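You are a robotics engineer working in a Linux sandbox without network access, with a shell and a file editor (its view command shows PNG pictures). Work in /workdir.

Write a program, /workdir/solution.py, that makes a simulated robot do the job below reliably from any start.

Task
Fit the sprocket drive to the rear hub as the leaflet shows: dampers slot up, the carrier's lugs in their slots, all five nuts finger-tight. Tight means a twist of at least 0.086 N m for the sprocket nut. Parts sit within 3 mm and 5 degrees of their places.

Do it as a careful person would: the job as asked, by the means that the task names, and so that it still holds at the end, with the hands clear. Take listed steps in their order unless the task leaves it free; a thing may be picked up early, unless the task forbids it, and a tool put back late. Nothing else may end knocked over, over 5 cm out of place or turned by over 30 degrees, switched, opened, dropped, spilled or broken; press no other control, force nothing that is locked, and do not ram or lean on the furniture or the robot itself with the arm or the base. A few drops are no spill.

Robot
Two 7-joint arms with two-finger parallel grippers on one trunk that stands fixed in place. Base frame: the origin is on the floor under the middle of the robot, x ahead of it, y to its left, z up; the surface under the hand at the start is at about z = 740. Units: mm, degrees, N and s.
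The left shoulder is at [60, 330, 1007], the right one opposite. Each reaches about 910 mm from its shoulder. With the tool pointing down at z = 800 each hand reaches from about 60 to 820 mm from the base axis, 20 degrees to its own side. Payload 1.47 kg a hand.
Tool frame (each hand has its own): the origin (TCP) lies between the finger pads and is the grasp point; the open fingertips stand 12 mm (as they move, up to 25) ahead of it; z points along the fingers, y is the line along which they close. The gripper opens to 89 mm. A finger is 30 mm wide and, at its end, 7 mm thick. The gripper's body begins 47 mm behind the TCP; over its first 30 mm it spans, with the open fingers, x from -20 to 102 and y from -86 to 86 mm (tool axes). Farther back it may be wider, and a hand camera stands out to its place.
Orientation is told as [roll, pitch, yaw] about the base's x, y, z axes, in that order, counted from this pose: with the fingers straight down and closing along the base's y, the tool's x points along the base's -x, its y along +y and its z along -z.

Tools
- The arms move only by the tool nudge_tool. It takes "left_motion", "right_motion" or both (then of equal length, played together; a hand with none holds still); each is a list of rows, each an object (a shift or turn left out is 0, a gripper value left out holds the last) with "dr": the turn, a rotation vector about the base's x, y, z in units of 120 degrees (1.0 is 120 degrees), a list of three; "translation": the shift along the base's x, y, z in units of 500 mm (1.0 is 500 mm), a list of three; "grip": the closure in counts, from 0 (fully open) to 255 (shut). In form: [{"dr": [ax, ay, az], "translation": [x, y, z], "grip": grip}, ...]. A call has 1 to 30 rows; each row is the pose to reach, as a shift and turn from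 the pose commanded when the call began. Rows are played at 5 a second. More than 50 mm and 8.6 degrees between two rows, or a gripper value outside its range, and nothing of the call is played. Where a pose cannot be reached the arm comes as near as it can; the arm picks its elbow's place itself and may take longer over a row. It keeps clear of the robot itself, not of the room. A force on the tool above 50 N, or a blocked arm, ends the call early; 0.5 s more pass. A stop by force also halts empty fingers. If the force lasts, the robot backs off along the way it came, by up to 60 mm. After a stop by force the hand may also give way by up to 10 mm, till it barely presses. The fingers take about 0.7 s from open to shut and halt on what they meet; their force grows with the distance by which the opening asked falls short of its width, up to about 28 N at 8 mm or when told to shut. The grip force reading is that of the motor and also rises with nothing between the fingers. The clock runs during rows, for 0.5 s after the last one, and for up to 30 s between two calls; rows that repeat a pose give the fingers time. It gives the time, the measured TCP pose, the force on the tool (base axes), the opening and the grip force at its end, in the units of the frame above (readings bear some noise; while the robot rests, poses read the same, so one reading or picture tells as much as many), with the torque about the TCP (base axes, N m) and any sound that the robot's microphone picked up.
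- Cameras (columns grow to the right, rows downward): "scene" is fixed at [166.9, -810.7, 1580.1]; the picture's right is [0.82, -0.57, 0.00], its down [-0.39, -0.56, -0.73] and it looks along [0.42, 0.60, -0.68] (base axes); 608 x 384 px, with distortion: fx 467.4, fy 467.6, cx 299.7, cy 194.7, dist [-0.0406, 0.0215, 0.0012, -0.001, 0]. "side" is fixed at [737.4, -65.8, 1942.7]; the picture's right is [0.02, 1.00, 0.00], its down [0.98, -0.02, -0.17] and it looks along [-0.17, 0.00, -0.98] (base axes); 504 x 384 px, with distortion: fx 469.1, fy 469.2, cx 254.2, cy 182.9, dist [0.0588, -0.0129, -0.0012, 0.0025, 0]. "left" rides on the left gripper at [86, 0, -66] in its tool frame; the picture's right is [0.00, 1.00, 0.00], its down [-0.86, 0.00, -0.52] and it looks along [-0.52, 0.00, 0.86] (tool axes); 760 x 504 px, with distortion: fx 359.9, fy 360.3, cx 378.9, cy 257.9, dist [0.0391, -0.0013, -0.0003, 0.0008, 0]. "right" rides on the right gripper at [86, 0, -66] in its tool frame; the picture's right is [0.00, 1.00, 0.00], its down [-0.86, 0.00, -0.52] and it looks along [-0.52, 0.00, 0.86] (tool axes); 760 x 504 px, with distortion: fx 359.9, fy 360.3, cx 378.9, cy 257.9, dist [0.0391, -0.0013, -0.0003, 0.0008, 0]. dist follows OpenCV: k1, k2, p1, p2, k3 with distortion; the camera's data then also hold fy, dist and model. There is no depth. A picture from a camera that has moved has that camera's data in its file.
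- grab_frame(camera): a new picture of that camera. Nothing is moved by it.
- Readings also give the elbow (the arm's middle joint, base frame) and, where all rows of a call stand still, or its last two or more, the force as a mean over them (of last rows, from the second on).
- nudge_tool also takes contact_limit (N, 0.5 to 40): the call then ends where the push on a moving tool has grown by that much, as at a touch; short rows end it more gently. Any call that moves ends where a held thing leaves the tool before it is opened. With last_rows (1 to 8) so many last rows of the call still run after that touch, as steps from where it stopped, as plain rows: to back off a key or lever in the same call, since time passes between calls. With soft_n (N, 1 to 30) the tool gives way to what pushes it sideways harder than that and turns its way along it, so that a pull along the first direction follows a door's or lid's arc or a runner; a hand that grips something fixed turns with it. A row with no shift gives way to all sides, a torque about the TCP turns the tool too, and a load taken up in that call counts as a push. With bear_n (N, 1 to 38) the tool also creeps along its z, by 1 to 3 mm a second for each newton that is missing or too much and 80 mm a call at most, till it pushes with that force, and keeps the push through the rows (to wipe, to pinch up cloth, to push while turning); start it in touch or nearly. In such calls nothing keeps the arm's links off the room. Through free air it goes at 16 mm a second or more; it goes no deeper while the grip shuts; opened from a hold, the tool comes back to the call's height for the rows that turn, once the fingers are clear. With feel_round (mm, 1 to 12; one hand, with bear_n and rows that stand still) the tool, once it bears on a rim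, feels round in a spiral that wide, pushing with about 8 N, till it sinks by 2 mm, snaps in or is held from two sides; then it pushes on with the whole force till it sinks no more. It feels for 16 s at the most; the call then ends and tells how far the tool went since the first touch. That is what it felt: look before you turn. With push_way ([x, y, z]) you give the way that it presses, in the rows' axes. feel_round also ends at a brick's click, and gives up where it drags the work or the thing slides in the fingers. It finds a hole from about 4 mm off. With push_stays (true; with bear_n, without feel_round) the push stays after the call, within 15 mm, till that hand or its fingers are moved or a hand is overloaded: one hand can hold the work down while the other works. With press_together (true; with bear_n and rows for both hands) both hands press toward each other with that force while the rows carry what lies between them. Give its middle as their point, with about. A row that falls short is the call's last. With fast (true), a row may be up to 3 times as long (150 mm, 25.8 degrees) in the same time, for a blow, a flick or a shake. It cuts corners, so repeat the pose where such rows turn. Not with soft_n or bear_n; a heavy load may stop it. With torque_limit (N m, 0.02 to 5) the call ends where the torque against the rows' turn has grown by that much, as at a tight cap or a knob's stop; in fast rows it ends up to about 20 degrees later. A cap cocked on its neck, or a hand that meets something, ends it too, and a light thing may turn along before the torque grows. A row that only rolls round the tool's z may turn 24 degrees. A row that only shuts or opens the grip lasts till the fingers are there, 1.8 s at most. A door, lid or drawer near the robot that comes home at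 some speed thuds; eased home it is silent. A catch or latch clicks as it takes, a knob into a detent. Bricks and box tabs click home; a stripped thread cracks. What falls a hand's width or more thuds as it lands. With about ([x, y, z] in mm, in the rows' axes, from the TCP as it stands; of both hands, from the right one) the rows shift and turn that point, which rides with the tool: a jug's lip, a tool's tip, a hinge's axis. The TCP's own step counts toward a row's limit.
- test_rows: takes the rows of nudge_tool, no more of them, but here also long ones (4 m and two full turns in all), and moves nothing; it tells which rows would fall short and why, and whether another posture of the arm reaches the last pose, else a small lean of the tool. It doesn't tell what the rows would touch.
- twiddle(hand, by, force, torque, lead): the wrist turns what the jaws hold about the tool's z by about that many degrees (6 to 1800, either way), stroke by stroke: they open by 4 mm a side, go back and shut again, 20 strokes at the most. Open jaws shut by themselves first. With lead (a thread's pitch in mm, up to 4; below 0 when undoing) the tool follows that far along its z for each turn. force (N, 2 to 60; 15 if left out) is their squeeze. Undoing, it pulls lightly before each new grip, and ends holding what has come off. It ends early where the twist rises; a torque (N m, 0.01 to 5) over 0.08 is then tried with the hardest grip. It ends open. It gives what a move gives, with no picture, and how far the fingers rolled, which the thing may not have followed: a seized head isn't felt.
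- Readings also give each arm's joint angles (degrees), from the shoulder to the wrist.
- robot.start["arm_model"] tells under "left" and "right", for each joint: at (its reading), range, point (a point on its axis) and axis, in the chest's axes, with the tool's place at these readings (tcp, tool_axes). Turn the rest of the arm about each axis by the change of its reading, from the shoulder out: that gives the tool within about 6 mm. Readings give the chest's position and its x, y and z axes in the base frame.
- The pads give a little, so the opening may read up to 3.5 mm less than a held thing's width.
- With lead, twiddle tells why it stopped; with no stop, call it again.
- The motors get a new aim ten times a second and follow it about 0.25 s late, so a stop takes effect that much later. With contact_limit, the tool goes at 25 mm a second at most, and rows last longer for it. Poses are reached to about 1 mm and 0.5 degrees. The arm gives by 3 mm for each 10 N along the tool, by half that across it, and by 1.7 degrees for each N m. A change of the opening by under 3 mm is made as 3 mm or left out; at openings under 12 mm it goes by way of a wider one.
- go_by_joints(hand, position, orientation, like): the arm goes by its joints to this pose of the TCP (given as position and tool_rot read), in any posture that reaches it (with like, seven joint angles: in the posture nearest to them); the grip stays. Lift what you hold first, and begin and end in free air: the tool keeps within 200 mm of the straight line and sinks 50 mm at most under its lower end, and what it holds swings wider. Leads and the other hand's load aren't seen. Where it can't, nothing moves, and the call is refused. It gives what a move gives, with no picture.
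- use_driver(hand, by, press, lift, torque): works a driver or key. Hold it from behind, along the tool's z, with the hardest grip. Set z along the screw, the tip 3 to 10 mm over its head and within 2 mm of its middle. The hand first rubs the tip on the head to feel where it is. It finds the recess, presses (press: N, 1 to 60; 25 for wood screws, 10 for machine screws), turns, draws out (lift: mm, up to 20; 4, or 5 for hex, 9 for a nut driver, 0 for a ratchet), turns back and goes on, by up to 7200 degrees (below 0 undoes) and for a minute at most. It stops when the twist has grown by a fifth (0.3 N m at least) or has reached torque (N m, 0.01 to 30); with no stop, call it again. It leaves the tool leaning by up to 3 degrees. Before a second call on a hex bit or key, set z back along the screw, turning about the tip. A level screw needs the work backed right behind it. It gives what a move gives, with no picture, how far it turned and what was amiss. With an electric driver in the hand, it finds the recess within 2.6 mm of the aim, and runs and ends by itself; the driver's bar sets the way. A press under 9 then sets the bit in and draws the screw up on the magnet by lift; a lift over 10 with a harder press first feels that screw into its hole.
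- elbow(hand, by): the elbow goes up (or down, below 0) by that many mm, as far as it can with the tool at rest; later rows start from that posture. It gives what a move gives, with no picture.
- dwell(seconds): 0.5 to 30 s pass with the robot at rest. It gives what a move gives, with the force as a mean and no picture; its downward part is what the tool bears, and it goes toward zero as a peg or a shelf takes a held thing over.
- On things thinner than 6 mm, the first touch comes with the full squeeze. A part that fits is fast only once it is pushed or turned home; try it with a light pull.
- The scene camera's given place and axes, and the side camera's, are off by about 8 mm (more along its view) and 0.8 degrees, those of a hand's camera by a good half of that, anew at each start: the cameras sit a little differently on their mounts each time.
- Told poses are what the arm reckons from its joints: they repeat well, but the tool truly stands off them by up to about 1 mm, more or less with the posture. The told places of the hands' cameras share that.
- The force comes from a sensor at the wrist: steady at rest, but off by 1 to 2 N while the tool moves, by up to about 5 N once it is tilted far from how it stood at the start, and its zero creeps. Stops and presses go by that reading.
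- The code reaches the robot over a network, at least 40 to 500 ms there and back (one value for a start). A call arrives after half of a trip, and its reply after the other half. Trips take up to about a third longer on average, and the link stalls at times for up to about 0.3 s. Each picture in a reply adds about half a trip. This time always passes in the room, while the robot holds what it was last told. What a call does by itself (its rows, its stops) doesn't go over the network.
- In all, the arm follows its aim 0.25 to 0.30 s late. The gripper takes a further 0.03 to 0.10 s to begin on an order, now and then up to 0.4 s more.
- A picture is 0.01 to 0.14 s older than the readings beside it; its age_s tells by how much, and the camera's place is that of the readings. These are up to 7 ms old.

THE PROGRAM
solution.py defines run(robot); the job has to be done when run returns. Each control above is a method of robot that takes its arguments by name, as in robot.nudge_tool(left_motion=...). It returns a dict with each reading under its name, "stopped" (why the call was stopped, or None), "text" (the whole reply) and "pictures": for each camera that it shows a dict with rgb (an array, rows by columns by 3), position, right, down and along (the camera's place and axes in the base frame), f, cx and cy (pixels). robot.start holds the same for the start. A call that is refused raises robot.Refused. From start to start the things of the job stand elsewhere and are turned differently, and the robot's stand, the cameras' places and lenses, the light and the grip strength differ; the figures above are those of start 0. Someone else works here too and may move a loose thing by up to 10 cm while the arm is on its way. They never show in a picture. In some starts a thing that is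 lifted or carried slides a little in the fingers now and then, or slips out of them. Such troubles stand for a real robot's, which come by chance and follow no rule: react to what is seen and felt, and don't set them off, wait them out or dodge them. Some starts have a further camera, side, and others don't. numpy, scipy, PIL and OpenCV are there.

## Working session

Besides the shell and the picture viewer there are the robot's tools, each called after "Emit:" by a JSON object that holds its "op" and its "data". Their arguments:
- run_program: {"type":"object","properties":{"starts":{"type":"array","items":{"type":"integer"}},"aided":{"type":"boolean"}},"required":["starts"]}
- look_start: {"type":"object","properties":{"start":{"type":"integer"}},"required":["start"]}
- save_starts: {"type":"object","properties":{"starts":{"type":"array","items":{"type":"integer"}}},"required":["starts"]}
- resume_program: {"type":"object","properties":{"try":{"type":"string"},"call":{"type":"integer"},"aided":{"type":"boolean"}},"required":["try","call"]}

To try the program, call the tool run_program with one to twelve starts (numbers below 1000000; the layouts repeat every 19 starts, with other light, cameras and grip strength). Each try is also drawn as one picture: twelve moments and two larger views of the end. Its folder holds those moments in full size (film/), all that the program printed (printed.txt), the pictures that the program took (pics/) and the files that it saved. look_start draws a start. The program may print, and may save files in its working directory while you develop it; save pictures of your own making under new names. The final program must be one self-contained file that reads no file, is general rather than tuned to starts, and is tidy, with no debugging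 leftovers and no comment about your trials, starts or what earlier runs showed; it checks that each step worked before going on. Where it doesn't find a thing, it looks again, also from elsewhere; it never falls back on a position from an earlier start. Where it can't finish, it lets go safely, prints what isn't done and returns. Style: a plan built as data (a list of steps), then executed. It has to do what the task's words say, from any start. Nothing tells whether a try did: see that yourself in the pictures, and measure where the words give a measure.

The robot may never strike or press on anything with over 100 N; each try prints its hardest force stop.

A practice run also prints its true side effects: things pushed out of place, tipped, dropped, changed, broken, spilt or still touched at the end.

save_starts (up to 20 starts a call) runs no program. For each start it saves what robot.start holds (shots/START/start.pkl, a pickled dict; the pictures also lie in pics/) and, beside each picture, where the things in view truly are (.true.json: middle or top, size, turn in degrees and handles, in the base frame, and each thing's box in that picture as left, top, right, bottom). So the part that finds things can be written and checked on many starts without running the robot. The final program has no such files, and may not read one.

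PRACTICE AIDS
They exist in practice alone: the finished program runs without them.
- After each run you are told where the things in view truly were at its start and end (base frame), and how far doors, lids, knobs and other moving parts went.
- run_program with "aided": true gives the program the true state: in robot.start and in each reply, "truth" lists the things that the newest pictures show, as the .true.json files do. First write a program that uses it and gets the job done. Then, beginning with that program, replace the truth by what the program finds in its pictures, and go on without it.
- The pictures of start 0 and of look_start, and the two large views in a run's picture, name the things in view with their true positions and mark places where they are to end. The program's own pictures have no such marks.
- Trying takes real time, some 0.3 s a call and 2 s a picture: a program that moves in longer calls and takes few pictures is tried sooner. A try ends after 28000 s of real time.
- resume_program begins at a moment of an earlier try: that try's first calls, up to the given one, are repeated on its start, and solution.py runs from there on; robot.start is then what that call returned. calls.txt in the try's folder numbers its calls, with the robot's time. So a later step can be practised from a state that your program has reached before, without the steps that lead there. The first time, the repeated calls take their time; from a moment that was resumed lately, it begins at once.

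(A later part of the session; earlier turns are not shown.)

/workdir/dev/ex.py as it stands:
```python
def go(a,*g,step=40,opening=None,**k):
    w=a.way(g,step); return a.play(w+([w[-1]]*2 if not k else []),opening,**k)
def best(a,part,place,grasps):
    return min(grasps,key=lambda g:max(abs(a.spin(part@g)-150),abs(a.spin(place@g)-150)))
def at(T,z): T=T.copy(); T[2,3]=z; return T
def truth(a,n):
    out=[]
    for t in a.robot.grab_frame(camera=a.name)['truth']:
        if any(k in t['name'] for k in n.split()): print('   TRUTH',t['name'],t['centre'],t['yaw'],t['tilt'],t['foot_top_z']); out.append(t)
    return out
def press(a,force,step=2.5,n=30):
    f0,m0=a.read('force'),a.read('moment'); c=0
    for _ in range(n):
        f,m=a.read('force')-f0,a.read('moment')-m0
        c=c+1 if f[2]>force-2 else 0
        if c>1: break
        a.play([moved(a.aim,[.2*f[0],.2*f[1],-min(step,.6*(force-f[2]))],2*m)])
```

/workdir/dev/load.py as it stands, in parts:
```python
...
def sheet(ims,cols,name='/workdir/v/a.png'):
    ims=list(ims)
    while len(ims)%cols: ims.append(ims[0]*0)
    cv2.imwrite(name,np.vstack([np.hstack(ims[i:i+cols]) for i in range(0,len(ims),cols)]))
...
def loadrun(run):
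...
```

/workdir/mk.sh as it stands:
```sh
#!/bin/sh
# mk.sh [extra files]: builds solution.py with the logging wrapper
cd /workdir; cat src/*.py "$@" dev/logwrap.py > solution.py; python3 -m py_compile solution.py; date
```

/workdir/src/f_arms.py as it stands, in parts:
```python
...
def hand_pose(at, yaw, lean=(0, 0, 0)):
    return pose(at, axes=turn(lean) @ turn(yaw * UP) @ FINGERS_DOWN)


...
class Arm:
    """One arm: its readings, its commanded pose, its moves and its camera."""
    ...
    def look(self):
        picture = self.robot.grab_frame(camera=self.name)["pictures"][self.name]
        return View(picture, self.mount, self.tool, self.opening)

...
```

View /workdir/v/a.png

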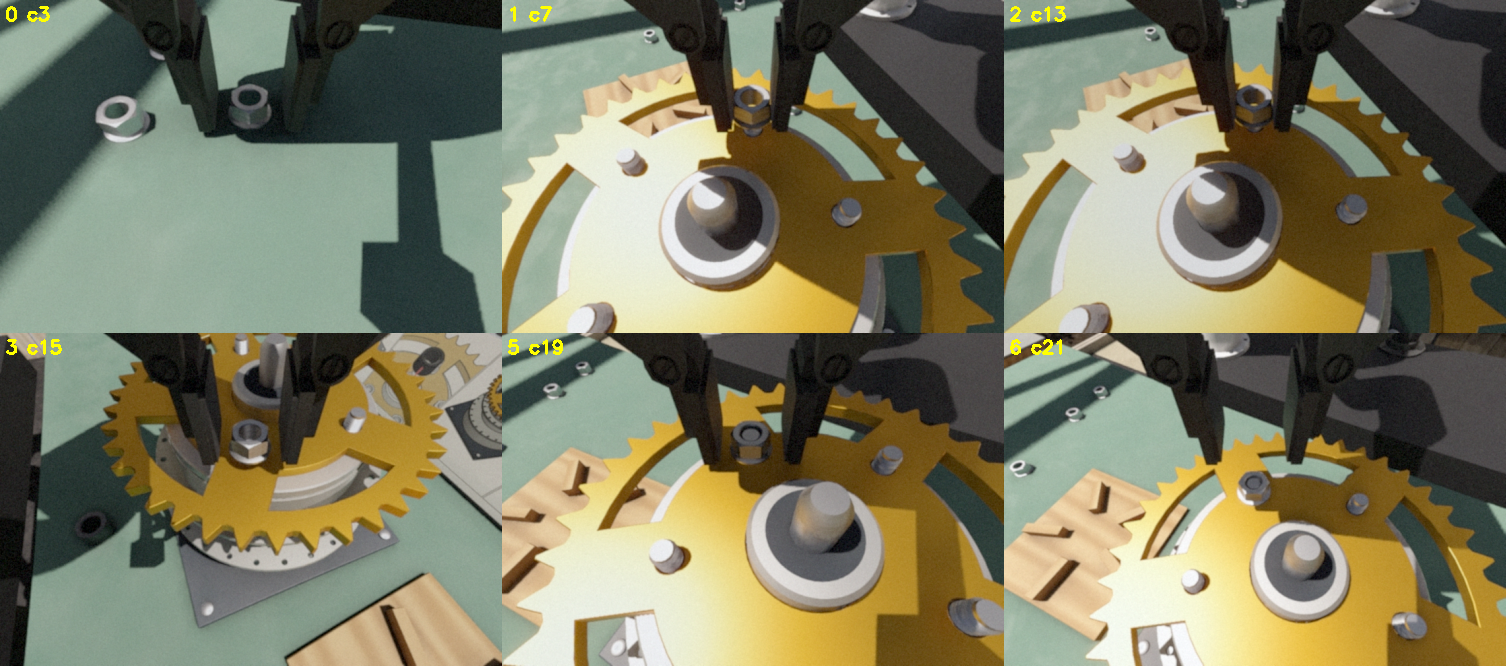

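```bash
cd /workdir
cat > dev/e7.py <<'EOF'
def run(robot):
    R=dict(robot.start); L=Arm(robot,'left',R); A=Arm(robot,'right',R)
    park=lambda a:hand_pose([330,a.side*560,1100],180,[0,-25,0])
    go(A,park(A))
    for a in (L,A):
        go(a,park(a))
        for x,y in ((370,550),(370,330),(370,110),(600,110),(600,330),(600,550)):
            go(a,hand_pose([x,a.side*y,1100],180,[0,-25,0])); a.look()
        go(a,park(a))
    robot.grab_frame(camera='scene')
EOF
./mk.sh dev/ex.py dev/e7.py; cd dev; python3 - <<'EOF'
from load import *
P=loadrun('012')
sheet([cv2.resize((((P[i]['rgb'][::-1,::-1,::-1][100:240,310:450])/255.)**.6*255).astype(np.uint8),None,fx=3,fy=3,interpolation=cv2.INTER_CUBIC) for i in (0,1,3,7,8,10)],3)
EOF
```

```text
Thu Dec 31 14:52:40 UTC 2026
```

View /workdir/v/a.png

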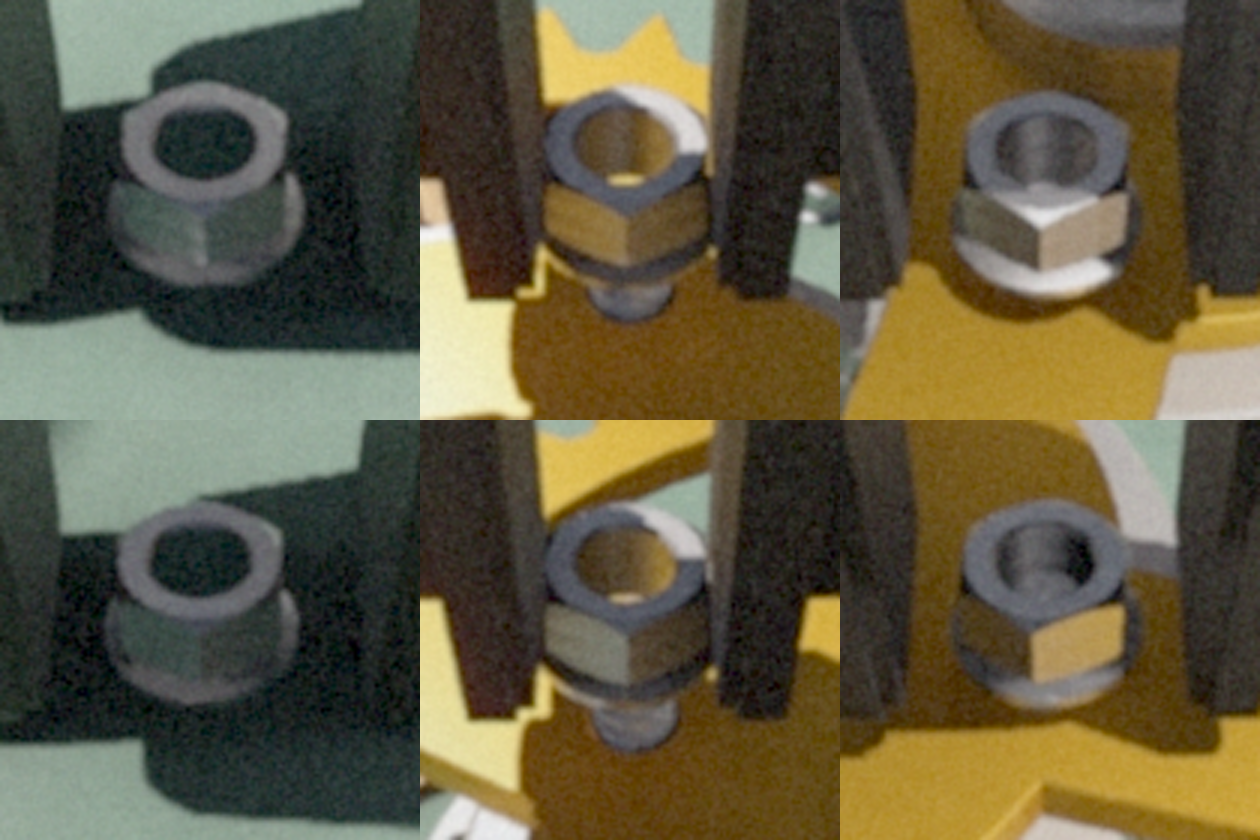

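Emit:
{"op": "run_program", "data": {"starts": [0,1,2,3,5,6,7,8,9,10,11,12], "aided": true}}

```text
start 0: the program ran to its end; ended at 51 s after 32 calls; force stops 0; side effects: none; picture: runs/013_start0/film.png
truly, at the start (base frame, mm): rubber damper middle [447.0, 242.0, 751.0], turned 113.0 degrees; rubber damper middle [451.0, 151.0, 751.0], turned -92.0 degrees; rubber damper middle [655.0, 258.0, 751.0], turned -179.0 degrees; rubber damper middle [551.0, 337.0, 751.0], turned -41.0 degrees; rubber damper middle [541.0, 259.0, 751.0], turned -76.0 degrees; sprocket carrier middle [625.0, 77.0, 760.0], turned -126.0 degrees; rear sprocket middle [608.0, -431.0, 761.0], turned -90.0 degrees; axle collar middle [722.0, -159.0, 748.0], turned -2.0 degrees; sprocket nut middle [703.0, -283.0, 746.0], turned -107.0 degrees; sprocket nut middle [631.0, -292.0, 746.0], turned 172.0 degrees; sprocket nut middle [673.0, -568.0, 746.0], turned 71.0 degrees; sprocket nut middle [417.0, -267.0, 746.0], turned 62.0 degrees; sprocket nut middle [578.0, -296.0, 746.0], turned 179.0 degrees
truly, at the end (base frame, mm): rubber damper middle [447.0, 242.0, 751.0], turned 113.0 degrees; rubber damper middle [451.0, 151.0, 751.0], turned -92.0 degrees; rubber damper middle [655.0, 258.0, 751.0], turned -179.0 degrees; rubber damper middle [551.0, 337.0, 751.0], turned -41.0 degrees; rubber damper middle [541.0, 259.0, 751.0], turned -76.0 degrees; sprocket carrier middle [625.0, 77.0, 760.0], turned -126.0 degrees; rear sprocket middle [608.0, -431.0, 761.0], turned -90.0 degrees; axle collar middle [722.0, -159.0, 748.0], turned -2.0 degrees; sprocket nut middle [703.0, -283.0, 746.0], turned -107.0 degrees; sprocket nut middle [631.0, -292.0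, 746.0], turned 172.0 degrees; sprocket nut middle [673.0, -568.0, 746.0], turned 71.0 degrees; sprocket nut middle [417.0, -267.0, 746.0], turned 62.0 degrees; sprocket nut middle [578.0, -296.0, 746.0], turned 179.0 degrees

start 1: the program ran to its end; ended at 44 s after 32 calls; force stops 0; side effects: none; picture: runs/013_start1/film.png
truly, at the start (base frame, mm): rubber damper middle [372.0, 270.0, 751.0], turned 20.0 degrees; rubber damper middle [652.0, 566.0, 751.0], turned 37.0 degrees; rubber damper middle [353.0, 398.0, 751.0], turned -124.0 degrees; rubber damper middle [461.0, 504.0, 751.0], turned 16.0 degrees; rubber damper middle [746.0, 445.0, 751.0], turned -143.0 degrees; sprocket carrier middle [566.0, 303.0, 760.0], turned 131.0 degrees; rear sprocket middle [451.0, -103.0, 761.0], turned -95.0 degrees; axle collar middle [344.0, 542.0, 748.0], turned 107.0 degrees; sprocket nut middle [489.0, -334.0, 746.0], turned 10.0 degrees; sprocket nut middle [316.0, -329.0, 746.0], turned -22.0 degrees; sprocket nut middle [498.0, -257.0, 746.0], turned 113.0 degrees; sprocket nut middle [312.0, 80.0, 746.0], turned -57.0 degrees; sprocket nut middle [310.0, -104.0, 746.0], turned -93.0 degrees; sprocket rest middle [451.0, -103.0, 749.0], turned -95.0 degrees
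truly, at the end (base frame, mm): rubber damper middle [372.0, 270.0, 751.0], turned 20.0 degrees; rubber damper middle [652.0, 566.0, 751.0], turned 37.0 degrees; rubber damper middle [353.0, 398.0, 751.0], turned -124.0 degrees; rubber damper middle [461.0, 504.0, 751.0], turned 16.0 degrees; rubber damper middle [746.0, 445.0, 751.0], turned -143.0 degrees; sprocket carrier middle [566.0, 303.0, 760.0], turned 131.0 degrees; rear sprocket middle [451.0, -103.0, 761.0], turned -95.0 degrees; axle collar middle [344.0, 542.0, 748.0], turned 107.0 degrees; sprocket nut middle [489.0, -334.0, 746.0], turned 10.0 degrees; sprocket nut middle [316.0, -329.0, 746.0], turned -22.0 degrees; sprocket nut middle [498.0, -257.0, 746.0], turned 113.0 degrees; sprocket nut middle [312.0, 80.0, 746.0], turned -57.0 degrees; sprocket nut middle [310.0, -104.0, 746.0], turned -93.0 degrees

start 2: the program ran to its end; ended at 46 s after 32 calls; force stops 0; side effects: none; picture: runs/013_start2/film.png
truly, at the start (base frame, mm): rubber damper middle [518.0, 600.0, 751.0], turned 50.0 degrees; rubber damper middle [436.0, 403.0, 751.0], turned -123.0 degrees; rubber damper middle [560.0, 275.0, 751.0], turned -107.0 degrees; rubber damper middle [394.0, 525.0, 751.0], turned -27.0 degrees; rubber damper middle [312.0, 560.0, 751.0], turned -6.0 degrees; sprocket carrier middle [591.0, 395.0, 760.0], turned 93.0 degrees; rear sprocket middle [556.0, -92.0, 761.0], turned -81.0 degrees; axle collar middle [425.0, 299.0, 748.0], turned -13.0 degrees; sprocket nut middle [392.0, -167.0, 746.0], turned 156.0 degrees; sprocket nut middle [328.0, 155.0, 746.0], turned -79.0 degrees; sprocket nut middle [404.0, -57.0, 746.0], turned 104.0 degrees; sprocket nut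 middle [319.0, -229.0, 746.0], turned -1.0 degrees; sprocket nut middle [439.0, -310.0, 746.0], turned 98.0 degrees; sprocket rest middle [556.0, -92.0, 749.0], turned -81.0 degrees
truly, at the end (base frame, mm): rubber damper middle [518.0, 600.0, 751.0], turned 50.0 degrees; rubber damper middle [436.0, 403.0, 751.0], turned -123.0 degrees; rubber damper middle [560.0, 275.0, 751.0], turned -107.0 degrees; rubber damper middle [394.0, 525.0, 751.0], turned -27.0 degrees; rubber damper middle [312.0, 560.0, 751.0], turned -6.0 degrees; sprocket carrier middle [591.0, 395.0, 760.0], turned 93.0 degrees; rear sprocket middle [556.0, -92.0, 761.0], turned -81.0 degrees; axle collar middle [425.0, 299.0, 748.0], turned -13.0 degrees; sprocket nut middle [392.0, -167.0, 746.0], turned 156.0 degrees; sprocket nut middle [328.0, 155.0, 746.0], turned -79.0 degrees; sprocket nut middle [404.0, -57.0, 746.0], turned 104.0 degrees; sprocket nut middle [319.0, -229.0, 746.0], turned -1.0 degrees; sprocket nut middle [439.0, -310.0, 746.0], turned 98.0 degrees

start 3: the program ran to its end; ended at 51 s after 32 calls; force stops 0; side effects: none; picture: runs/013_start3/film.png
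truly, at the start (base frame, mm): rubber damper middle [638.0, 282.0, 751.0], turned 86.0 degrees; rubber damper middle [728.0, 397.0, 751.0], turned 125.0 degrees; rubber damper middle [463.0, 214.0, 751.0], turned 46.0 degrees; rubber damper middle [563.0, 290.0, 751.0], turned -180.0 degrees; rubber damper middle [490.0, 90.0, 751.0], turned 17.0 degrees; sprocket carrier middle [658.0, 164.0, 760.0], turned 87.0 degrees; rear sprocket middle [647.0, -313.0, 761.0], turned -87.0 degrees; axle collar middle [749.0, -64.0, 748.0], turned -21.0 degrees; sprocket nut middle [457.0, -310.0, 746.0], turned -88.0 degrees; sprocket nut middle [395.0, -21.0, 746.0], turned -116.0 degrees; sprocket nut middle [746.0, -172.0, 746.0], turned -60.0 degrees; sprocket nut middle [409.0, -359.0, 746.0], turned -180.0 degrees; sprocket nut middle [439.0, -169.0, 746.0], turned 92.0 degrees
truly, at the end (base frame, mm): rubber damper middle [638.0, 282.0, 751.0], turned 86.0 degrees; rubber damper middle [728.0, 397.0, 751.0], turned 125.0 degrees; rubber damper middle [463.0, 214.0, 751.0], turned 46.0 degrees; rubber damper middle [563.0, 290.0, 751.0], turned -180.0 degrees; rubber damper middle [490.0, 90.0, 751.0], turned 17.0 degrees; sprocket carrier middle [658.0, 164.0, 760.0], turned 87.0 degrees; rear sprocket middle [647.0, -313.0, 761.0], turned -87.0 degrees; axle collar middle [749.0, -64.0, 748.0], turned -21.0 degrees; sprocket nut middle [457.0, -310.0, 746.0], turned -88.0 degrees; sprocket nut middle [395.0, -21.0, 746.0], turned -116.0 degrees; sprocket nut middle [746.0, -172.0, 746.0], turned -60.0 degrees; sprocket nut middle [409.0, -359.0, 746.0], turned -180.0 degrees; sprocket nut middle [439.0, -169.0, 746.0], turned 92.0 degrees

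start 5: the program ran to its end; ended at 48 s after 32 calls; force stops 0; side effects: none; picture: runs/013_start5/film.png
truly, at the start (base frame, mm): rubber damper middle [367.0, 394.0, 751.0], turned 66.0 degrees; rubber damper middle [470.0, 370.0, 751.0], turned -83.0 degrees; rubber damper middle [303.0, 307.0, 751.0], turned 6.0 degrees; rubber damper middle [386.0, 274.0, 751.0], turned 179.0 degrees; rubber damper middle [433.0, 185.0, 751.0], turned 176.0 degrees; sprocket carrier middle [581.0, 192.0, 760.0], turned 11.0 degrees; rear sprocket middle [535.0, -267.0, 761.0], turned -89.0 degrees; axle collar middle [463.0, 108.0, 748.0], turned 54.0 degrees; sprocket nut middle [322.0, 18.0, 746.0], turned -25.0 degrees; sprocket nut middle [310.0, -149.0, 746.0], turned 59.0 degrees; sprocket nut middle [429.0, -251.0, 746.0], turned 76.0 degrees; sprocket nut middle [384.0, -262.0, 746.0], turned -174.0 degrees; sprocket nut middle [439.0, -415.0, 746.0], turned 119.0 degrees; sprocket rest middle [535.0, -267.0, 749.0], turned -89.0 degrees
truly, at the end (base frame, mm): rubber damper middle [367.0, 394.0, 751.0], turned 66.0 degrees; rubber damper middle [470.0, 370.0, 751.0], turned -83.0 degrees; rubber damper middle [303.0, 307.0, 751.0], turned 6.0 degrees; rubber damper middle [386.0, 274.0, 751.0], turned 179.0 degrees; rubber damper middle [433.0, 185.0, 751.0], turned 176.0 degrees; sprocket carrier middle [581.0, 192.0, 760.0], turned 11.0 degrees; rear sprocket middle [535.0, -267.0, 761.0], turned -89.0 degrees; axle collar middle [463.0, 108.0, 748.0], turned 54.0 degrees; sprocket nut middle [322.0, 18.0, 746.0], turned -25.0 degrees; sprocket nut middle [310.0, -149.0, 746.0], turned 59.0 degrees; sprocket nut middle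 [429.0, -251.0, 746.0], turned 76.0 degrees; sprocket nut middle [384.0, -262.0, 746.0], turned -174.0 degrees; sprocket nut middle [439.0, -415.0, 746.0], turned 119.0 degrees

start 6: the program ran to its end; ended at 50 s after 32 calls; force stops 0; side effects: none; picture: runs/013_start6/film.png
truly, at the start (base frame, mm): rubber damper middle [343.0, 510.0, 751.0], turned 145.0 degrees; rubber damper middle [290.0, 279.0, 751.0], turned 85.0 degrees; rubber damper middle [565.0, 316.0, 751.0], turned 24.0 degrees; rubber damper middle [398.0, 408.0, 751.0], turned 16.0 degrees; rubber damper middle [598.0, 479.0, 751.0], turned 52.0 degrees; sprocket carrier middle [438.0, 269.0, 760.0], turned 5.0 degrees; rear sprocket middle [498.0, -212.0, 761.0], turned -81.0 degrees; axle collar middle [473.0, 407.0, 748.0], turned -51.0 degrees; sprocket nut middle [403.0, -47.0, 746.0], turned -60.0 degrees; sprocket nut middle [290.0, 74.0, 746.0], turned 84.0 degrees; sprocket nut middle [295.0, -159.0, 746.0], turned 80.0 degrees; sprocket nut middle [530.0, -65.0, 746.0], turned 130.0 degrees; sprocket nut middle [263.0, 1.0, 746.0], turned 141.0 degrees
truly, at the end (base frame, mm): rubber damper middle [343.0, 510.0, 751.0], turned 145.0 degrees; rubber damper middle [290.0, 279.0, 751.0], turned 85.0 degrees; rubber damper middle [565.0, 316.0, 751.0], turned 24.0 degrees; rubber damper middle [398.0, 408.0, 751.0], turned 16.0 degrees; rubber damper middle [598.0, 479.0, 751.0], turned 52.0 degrees; sprocket carrier middle [438.0, 269.0, 760.0], turned 5.0 degrees; rear sprocket middle [498.0, -212.0, 761.0], turned -81.0 degrees; axle collar middle [473.0, 407.0, 748.0], turned -51.0 degrees; sprocket nut middle [403.0, -47.0, 746.0], turned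 -60.0 degrees; sprocket nut middle [290.0, 74.0, 746.0], turned 84.0 degrees; sprocket nut middle [295.0, -159.0, 746.0], turned 80.0 degrees; sprocket nut middle [530.0, -65.0, 746.0], turned 130.0 degrees; sprocket nut middle [263.0, 1.0, 746.0], turned 141.0 degrees

start 7: the program ran to its end; ended at 47 s after 32 calls; force stops 0; side effects: none; picture: runs/013_start7/film.png
truly, at the start (base frame, mm): rubber damper middle [438.0, 409.0, 751.0], turned -113.0 degrees; rubber damper middle [455.0, 713.0, 751.0], turned -42.0 degrees; rubber damper middle [383.0, 310.0, 751.0], turned -133.0 degrees; rubber damper middle [511.0, 543.0, 751.0], turned 91.0 degrees; rubber damper middle [635.0, 576.0, 751.0], turned 21.0 degrees; sprocket carrier middle [643.0, 426.0, 760.0], turned -173.0 degrees; rear sprocket middle [581.0, -114.0, 761.0], turned -103.0 degrees; axle collar middle [371.0, 669.0, 748.0], turned 48.0 degrees; sprocket nut middle [415.0, 153.0, 746.0], turned -11.0 degrees; sprocket nut middle [400.0, -147.0, 746.0], turned -128.0 degrees; sprocket nut middle [702.0, 146.0, 746.0], turned 13.0 degrees; sprocket nut middle [380.0, 56.0, 746.0], turned 62.0 degrees; sprocket nut middle [407.0, -286.0, 746.0], turned 88.0 degrees
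truly, at the end (base frame, mm): rubber damper middle [438.0, 409.0, 751.0], turned -113.0 degrees; rubber damper middle [455.0, 713.0, 751.0], turned -42.0 degrees; rubber damper middle [383.0, 310.0, 751.0], turned -133.0 degrees; rubber damper middle [511.0, 543.0, 751.0], turned 91.0 degrees; rubber damper middle [635.0, 576.0, 751.0], turned 21.0 degrees; sprocket carrier middle [643.0, 426.0, 760.0], turned -173.0 degrees; rear sprocket middle [581.0, -114.0, 761.0], turned -103.0 degrees; axle collar middle [371.0, 669.0, 748.0], turned 48.0 degrees; sprocket nut middle [415.0, 153.0, 746.0], turned -11.0 degrees; sprocket nut middle [400.0, -147.0, 746.0], turned -128.0 degrees; sprocket nut middle [702.0, 146.0, 746.0], turned 13.0 degrees; sprocket nut middle [380.0, 56.0, 746.0], turned 62.0 degrees; sprocket nut middle [407.0, -286.0, 746.0], turned 88.0 degrees

start 8: the program ran to its end; ended at 52 s after 32 calls; force stops 0; side effects: none; picture: runs/013_start8/film.png
truly, at the start (base frame, mm): rubber damper middle [342.0, 581.0, 751.0], turned -177.0 degrees; rubber damper middle [349.0, 675.0, 751.0], turned -60.0 degrees; rubber damper middle [284.0, 220.0, 751.0], turned 52.0 degrees; rubber damper middle [618.0, 514.0, 751.0], turned -87.0 degrees; rubber damper middle [257.0, 602.0, 751.0], turned -23.0 degrees; sprocket carrier middle [434.0, 444.0, 760.0], turned -7.0 degrees; rear sprocket middle [499.0, -120.0, 761.0], turned -93.0 degrees; axle collar middle [287.0, 298.0, 748.0], turned 174.0 degrees; sprocket nut middle [282.0, -270.0, 746.0], turned 35.0 degrees; sprocket nut middle [317.0, 86.0, 746.0], turned 121.0 degrees; sprocket nut middle [494.0, 56.0, 746.0], turned 48.0 degrees; sprocket nut middle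 [589.0, 122.0, 746.0], turned 59.0 degrees; sprocket nut middle [270.0, -75.0, 746.0], turned -157.0 degrees; sprocket rest middle [499.0, -120.0, 749.0], turned -93.0 degrees; leaflet middle [734.0, 183.0, 873.0], turned -90.0 degrees
truly, at the end (base frame, mm): rubber damper middle [342.0, 581.0, 751.0], turned -177.0 degrees; rubber damper middle [349.0, 675.0, 751.0], turned -60.0 degrees; rubber damper middle [284.0, 220.0, 751.0], turned 52.0 degrees; rubber damper middle [618.0, 514.0, 751.0], turned -87.0 degrees; rubber damper middle [257.0, 602.0, 751.0], turned -23.0 degrees; sprocket carrier middle [434.0, 444.0, 760.0], turned -7.0 degrees; rear sprocket middle [499.0, -120.0, 761.0], turned -93.0 degrees; axle collar middle [287.0, 298.0, 748.0], turned 174.0 degrees; sprocket nut middle [282.0, -270.0, 746.0], turned 35.0 degrees; sprocket nut middle [317.0, 86.0, 746.0], turned 121.0 degrees; sprocket nut middle [494.0, 56.0, 746.0], turned 48.0 degrees; sprocket nut middle [589.0, 122.0, 746.0], turned 59.0 degrees; sprocket nut middle [270.0, -75.0, 746.0], turned -157.0 degrees

start 9: the program ran to its end; ended at 52 s after 32 calls; force stops 0; side effects: none; picture: runs/013_start9/film.png
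truly, at the start (base frame, mm): rubber damper middle [575.0, 403.0, 751.0], turned -137.0 degrees; rubber damper middle [373.0, 235.0, 751.0], turned 152.0 degrees; rubber damper middle [276.0, 106.0, 751.0], turned -140.0 degrees; rubber damper middle [370.0, 345.0, 751.0], turned 102.0 degrees; rubber damper middle [276.0, 400.0, 751.0], turned -101.0 degrees; sprocket carrier middle [519.0, 260.0, 760.0], turned 12.0 degrees; rear sprocket middle [487.0, -311.0, 761.0], turned -93.0 degrees; axle collar middle [266.0, 254.0, 748.0], turned 35.0 degrees; sprocket nut middle [392.0, -169.0, 746.0], turned -161.0 degrees; sprocket nut middle [577.0, -106.0, 746.0], turned -60.0 degrees; sprocket nut middle [313.0, -233.0, 746.0], turned 0.0 degrees; sprocket nut middle [357.0, -467.0, 746.0], turned -171.0 degrees; sprocket nut middle [334.0, -304.0, 746.0], turned 81.0 degrees; sprocket rest middle [487.0, -311.0, 749.0], turned -93.0 degrees
truly, at the end (base frame, mm): rubber damper middle [575.0, 403.0, 751.0], turned -137.0 degrees; rubber damper middle [373.0, 235.0, 751.0], turned 152.0 degrees; rubber damper middle [276.0, 106.0, 751.0], turned -140.0 degrees; rubber damper middle [370.0, 345.0, 751.0], turned 102.0 degrees; rubber damper middle [276.0, 400.0, 751.0], turned -101.0 degrees; sprocket carrier middle [519.0, 260.0, 760.0], turned 12.0 degrees; rear sprocket middle [487.0, -311.0, 761.0], turned -93.0 degrees; axle collar middle [266.0, 254.0, 748.0], turned 35.0 degrees; sprocket nut middle [392.0, -169.0, 746.0], turned -161.0 degrees; sprocket nut middle [577.0, -106.0, 746.0], turned -60.0 degrees; sprocket nut middle [313.0, -233.0, 746.0], turned 0.0 degrees; sprocket nut middle [357.0, -467.0, 746.0], turned -171.0 degrees; sprocket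 nut middle [334.0, -304.0, 746.0], turned 81.0 degrees

start 10: the program ran to its end; ended at 57 s after 32 calls; force stops 0; side effects: none; picture: runs/013_start10/film.png
truly, at the start (base frame, mm): rubber damper middle [749.0, 491.0, 751.0], turned -88.0 degrees; rubber damper middle [536.0, 575.0, 751.0], turned 98.0 degrees; rubber damper middle [469.0, 312.0, 751.0], turned 1.0 degrees; rubber damper middle [400.0, 429.0, 751.0], turned 49.0 degrees; rubber damper middle [535.0, 469.0, 751.0], turned 39.0 degrees; sprocket carrier middle [609.0, 276.0, 760.0], turned -96.0 degrees; rear sprocket middle [584.0, -241.0, 761.0], turned -87.0 degrees; axle collar middle [373.0, 93.0, 748.0], turned -80.0 degrees; sprocket nut middle [385.0, 9.0, 746.0], turned 69.0 degrees; sprocket nut middle [505.0, -126.0, 746.0], turned -172.0 degrees; sprocket nut middle [356.0, -140.0, 746.0], turned -43.0 degrees; sprocket nut middle [379.0, -296.0, 746.0], turned 93.0 degrees; sprocket nut middle [358.0, -93.0, 746.0], turned -19.0 degrees; sprocket rest middle [584.0, -241.0, 749.0], turned -87.0 degrees
truly, at the end (base frame, mm): rubber damper middle [749.0, 491.0, 751.0], turned -88.0 degrees; rubber damper middle [536.0, 575.0, 751.0], turned 98.0 degrees; rubber damper middle [469.0, 312.0, 751.0], turned 1.0 degrees; rubber damper middle [400.0, 429.0, 751.0], turned 49.0 degrees; rubber damper middle [535.0, 469.0, 751.0], turned 39.0 degrees; sprocket carrier middle [609.0, 276.0, 760.0], turned -96.0 degrees; rear sprocket middle [584.0, -241.0, 761.0], turned -87.0 degrees; axle collar middle [373.0, 93.0, 748.0], turned -80.0 degrees; sprocket nut middle [385.0, 9.0, 746.0], turned 69.0 degrees; sprocket nut middle [505.0, -126.0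, 746.0], turned -172.0 degrees; sprocket nut middle [356.0, -140.0, 746.0], turned -43.0 degrees; sprocket nut middle [379.0, -296.0, 746.0], turned 93.0 degrees; sprocket nut middle [358.0, -93.0, 746.0], turned -19.0 degrees

start 11: the program ran to its end; ended at 48 s after 32 calls; force stops 0; side effects: none; picture: runs/013_start11/film.png
truly, at the start (base frame, mm): rubber damper middle [308.0, 314.0, 751.0], turned 45.0 degrees; rubber damper middle [456.0, 511.0, 751.0], turned 93.0 degrees; rubber damper middle [347.0, 206.0, 751.0], turned -159.0 degrees; rubber damper middle [353.0, 455.0, 751.0], turned 68.0 degrees; rubber damper middle [411.0, 680.0, 751.0], turned -44.0 degrees; sprocket carrier middle [517.0, 369.0, 760.0], turned 24.0 degrees; rear sprocket middle [533.0, -138.0, 761.0], turned -89.0 degrees; axle collar middle [666.0, 259.0, 748.0], turned -97.0 degrees; sprocket nut middle [416.0, -36.0, 746.0], turned 107.0 degrees; sprocket nut middle [314.0, 101.0, 746.0], turned -109.0 degrees; sprocket nut middle [443.0, -301.0, 746.0], turned 144.0 degrees; sprocket nut middle [649.0, 32.0, 746.0], turned -158.0 degrees; sprocket nut middle [317.0, -14.0, 746.0], turned 102.0 degrees; sprocket rest middle [533.0, -138.0, 749.0], turned -89.0 degrees
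truly, at the end (base frame, mm): rubber damper middle [308.0, 314.0, 751.0], turned 45.0 degrees; rubber damper middle [456.0, 511.0, 751.0], turned 93.0 degrees; rubber damper middle [347.0, 206.0, 751.0], turned -159.0 degrees; rubber damper middle [353.0, 455.0, 751.0], turned 68.0 degrees; rubber damper middle [411.0, 680.0, 751.0], turned -44.0 degrees; sprocket carrier middle [517.0, 369.0, 760.0], turned 24.0 degrees; rear sprocket middle [533.0, -138.0, 761.0], turned -89.0 degrees; axle collar middle [666.0, 259.0, 748.0], turned -97.0 degrees; sprocket nut middle [416.0, -36.0, 746.0], turned 107.0 degrees; sprocket nut middle [314.0, 101.0, 746.0], turned -109.0 degrees; sprocket nut middle [443.0, -301.0, 746.0], turned 144.0 degrees; sprocket nut middle [649.0, 32.0, 746.0], turned -158.0 degrees; sprocket nut middle [317.0, -14.0, 746.0], turned 102.0 degrees

start 12: the program ran to its end; ended at 47 s after 32 calls; force stops 0; side effects: none; picture: runs/013_start12/film.png
truly, at the start (base frame, mm): rubber damper middle [448.0, 560.0, 751.0], turned 19.0 degrees; rubber damper middle [296.0, 193.0, 751.0], turned 15.0 degrees; rubber damper middle [330.0, 564.0, 751.0], turned -157.0 degrees; rubber damper middle [375.0, 271.0, 751.0], turned -69.0 degrees; rubber damper middle [462.0, 445.0, 751.0], turned -93.0 degrees; sprocket carrier middle [540.0, 296.0, 760.0], turned -100.0 degrees; rear sprocket middle [484.0, -100.0, 761.0], turned -83.0 degrees; axle collar middle [717.0, 313.0, 748.0], turned -121.0 degrees; sprocket nut middle [324.0, -120.0, 746.0], turned 92.0 degrees; sprocket nut middle [251.0, -31.0, 746.0], turned -94.0 degrees; sprocket nut middle [278.0, 12.0, 746.0], turned -44.0 degrees; sprocket nut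 middle [300.0, 110.0, 746.0], turned -61.0 degrees; sprocket nut middle [321.0, -19.0, 746.0], turned -173.0 degrees; sprocket rest middle [484.0, -100.0, 749.0], turned -83.0 degrees; leaflet middle [768.0, 41.0, 873.0], turned -91.0 degrees
truly, at the end (base frame, mm): rubber damper middle [448.0, 560.0, 751.0], turned 19.0 degrees; rubber damper middle [296.0, 193.0, 751.0], turned 15.0 degrees; rubber damper middle [330.0, 564.0, 751.0], turned -157.0 degrees; rubber damper middle [375.0, 271.0, 751.0], turned -69.0 degrees; rubber damper middle [462.0, 445.0, 751.0], turned -93.0 degrees; sprocket carrier middle [540.0, 296.0, 760.0], turned -100.0 degrees; rear sprocket middle [484.0, -100.0, 761.0], turned -83.0 degrees; axle collar middle [717.0, 313.0, 748.0], turned -121.0 degrees; sprocket nut middle [324.0, -120.0, 746.0], turned 92.0 degrees; sprocket nut middle [251.0, -31.0, 746.0], turned -94.0 degrees; sprocket nut middle [278.0, 12.0, 746.0], turned -44.0 degrees; sprocket nut middle [300.0, 110.0, 746.0], turned -61.0 degrees; sprocket nut middle [321.0, -19.0, 746.0], turned -173.0 degrees
```

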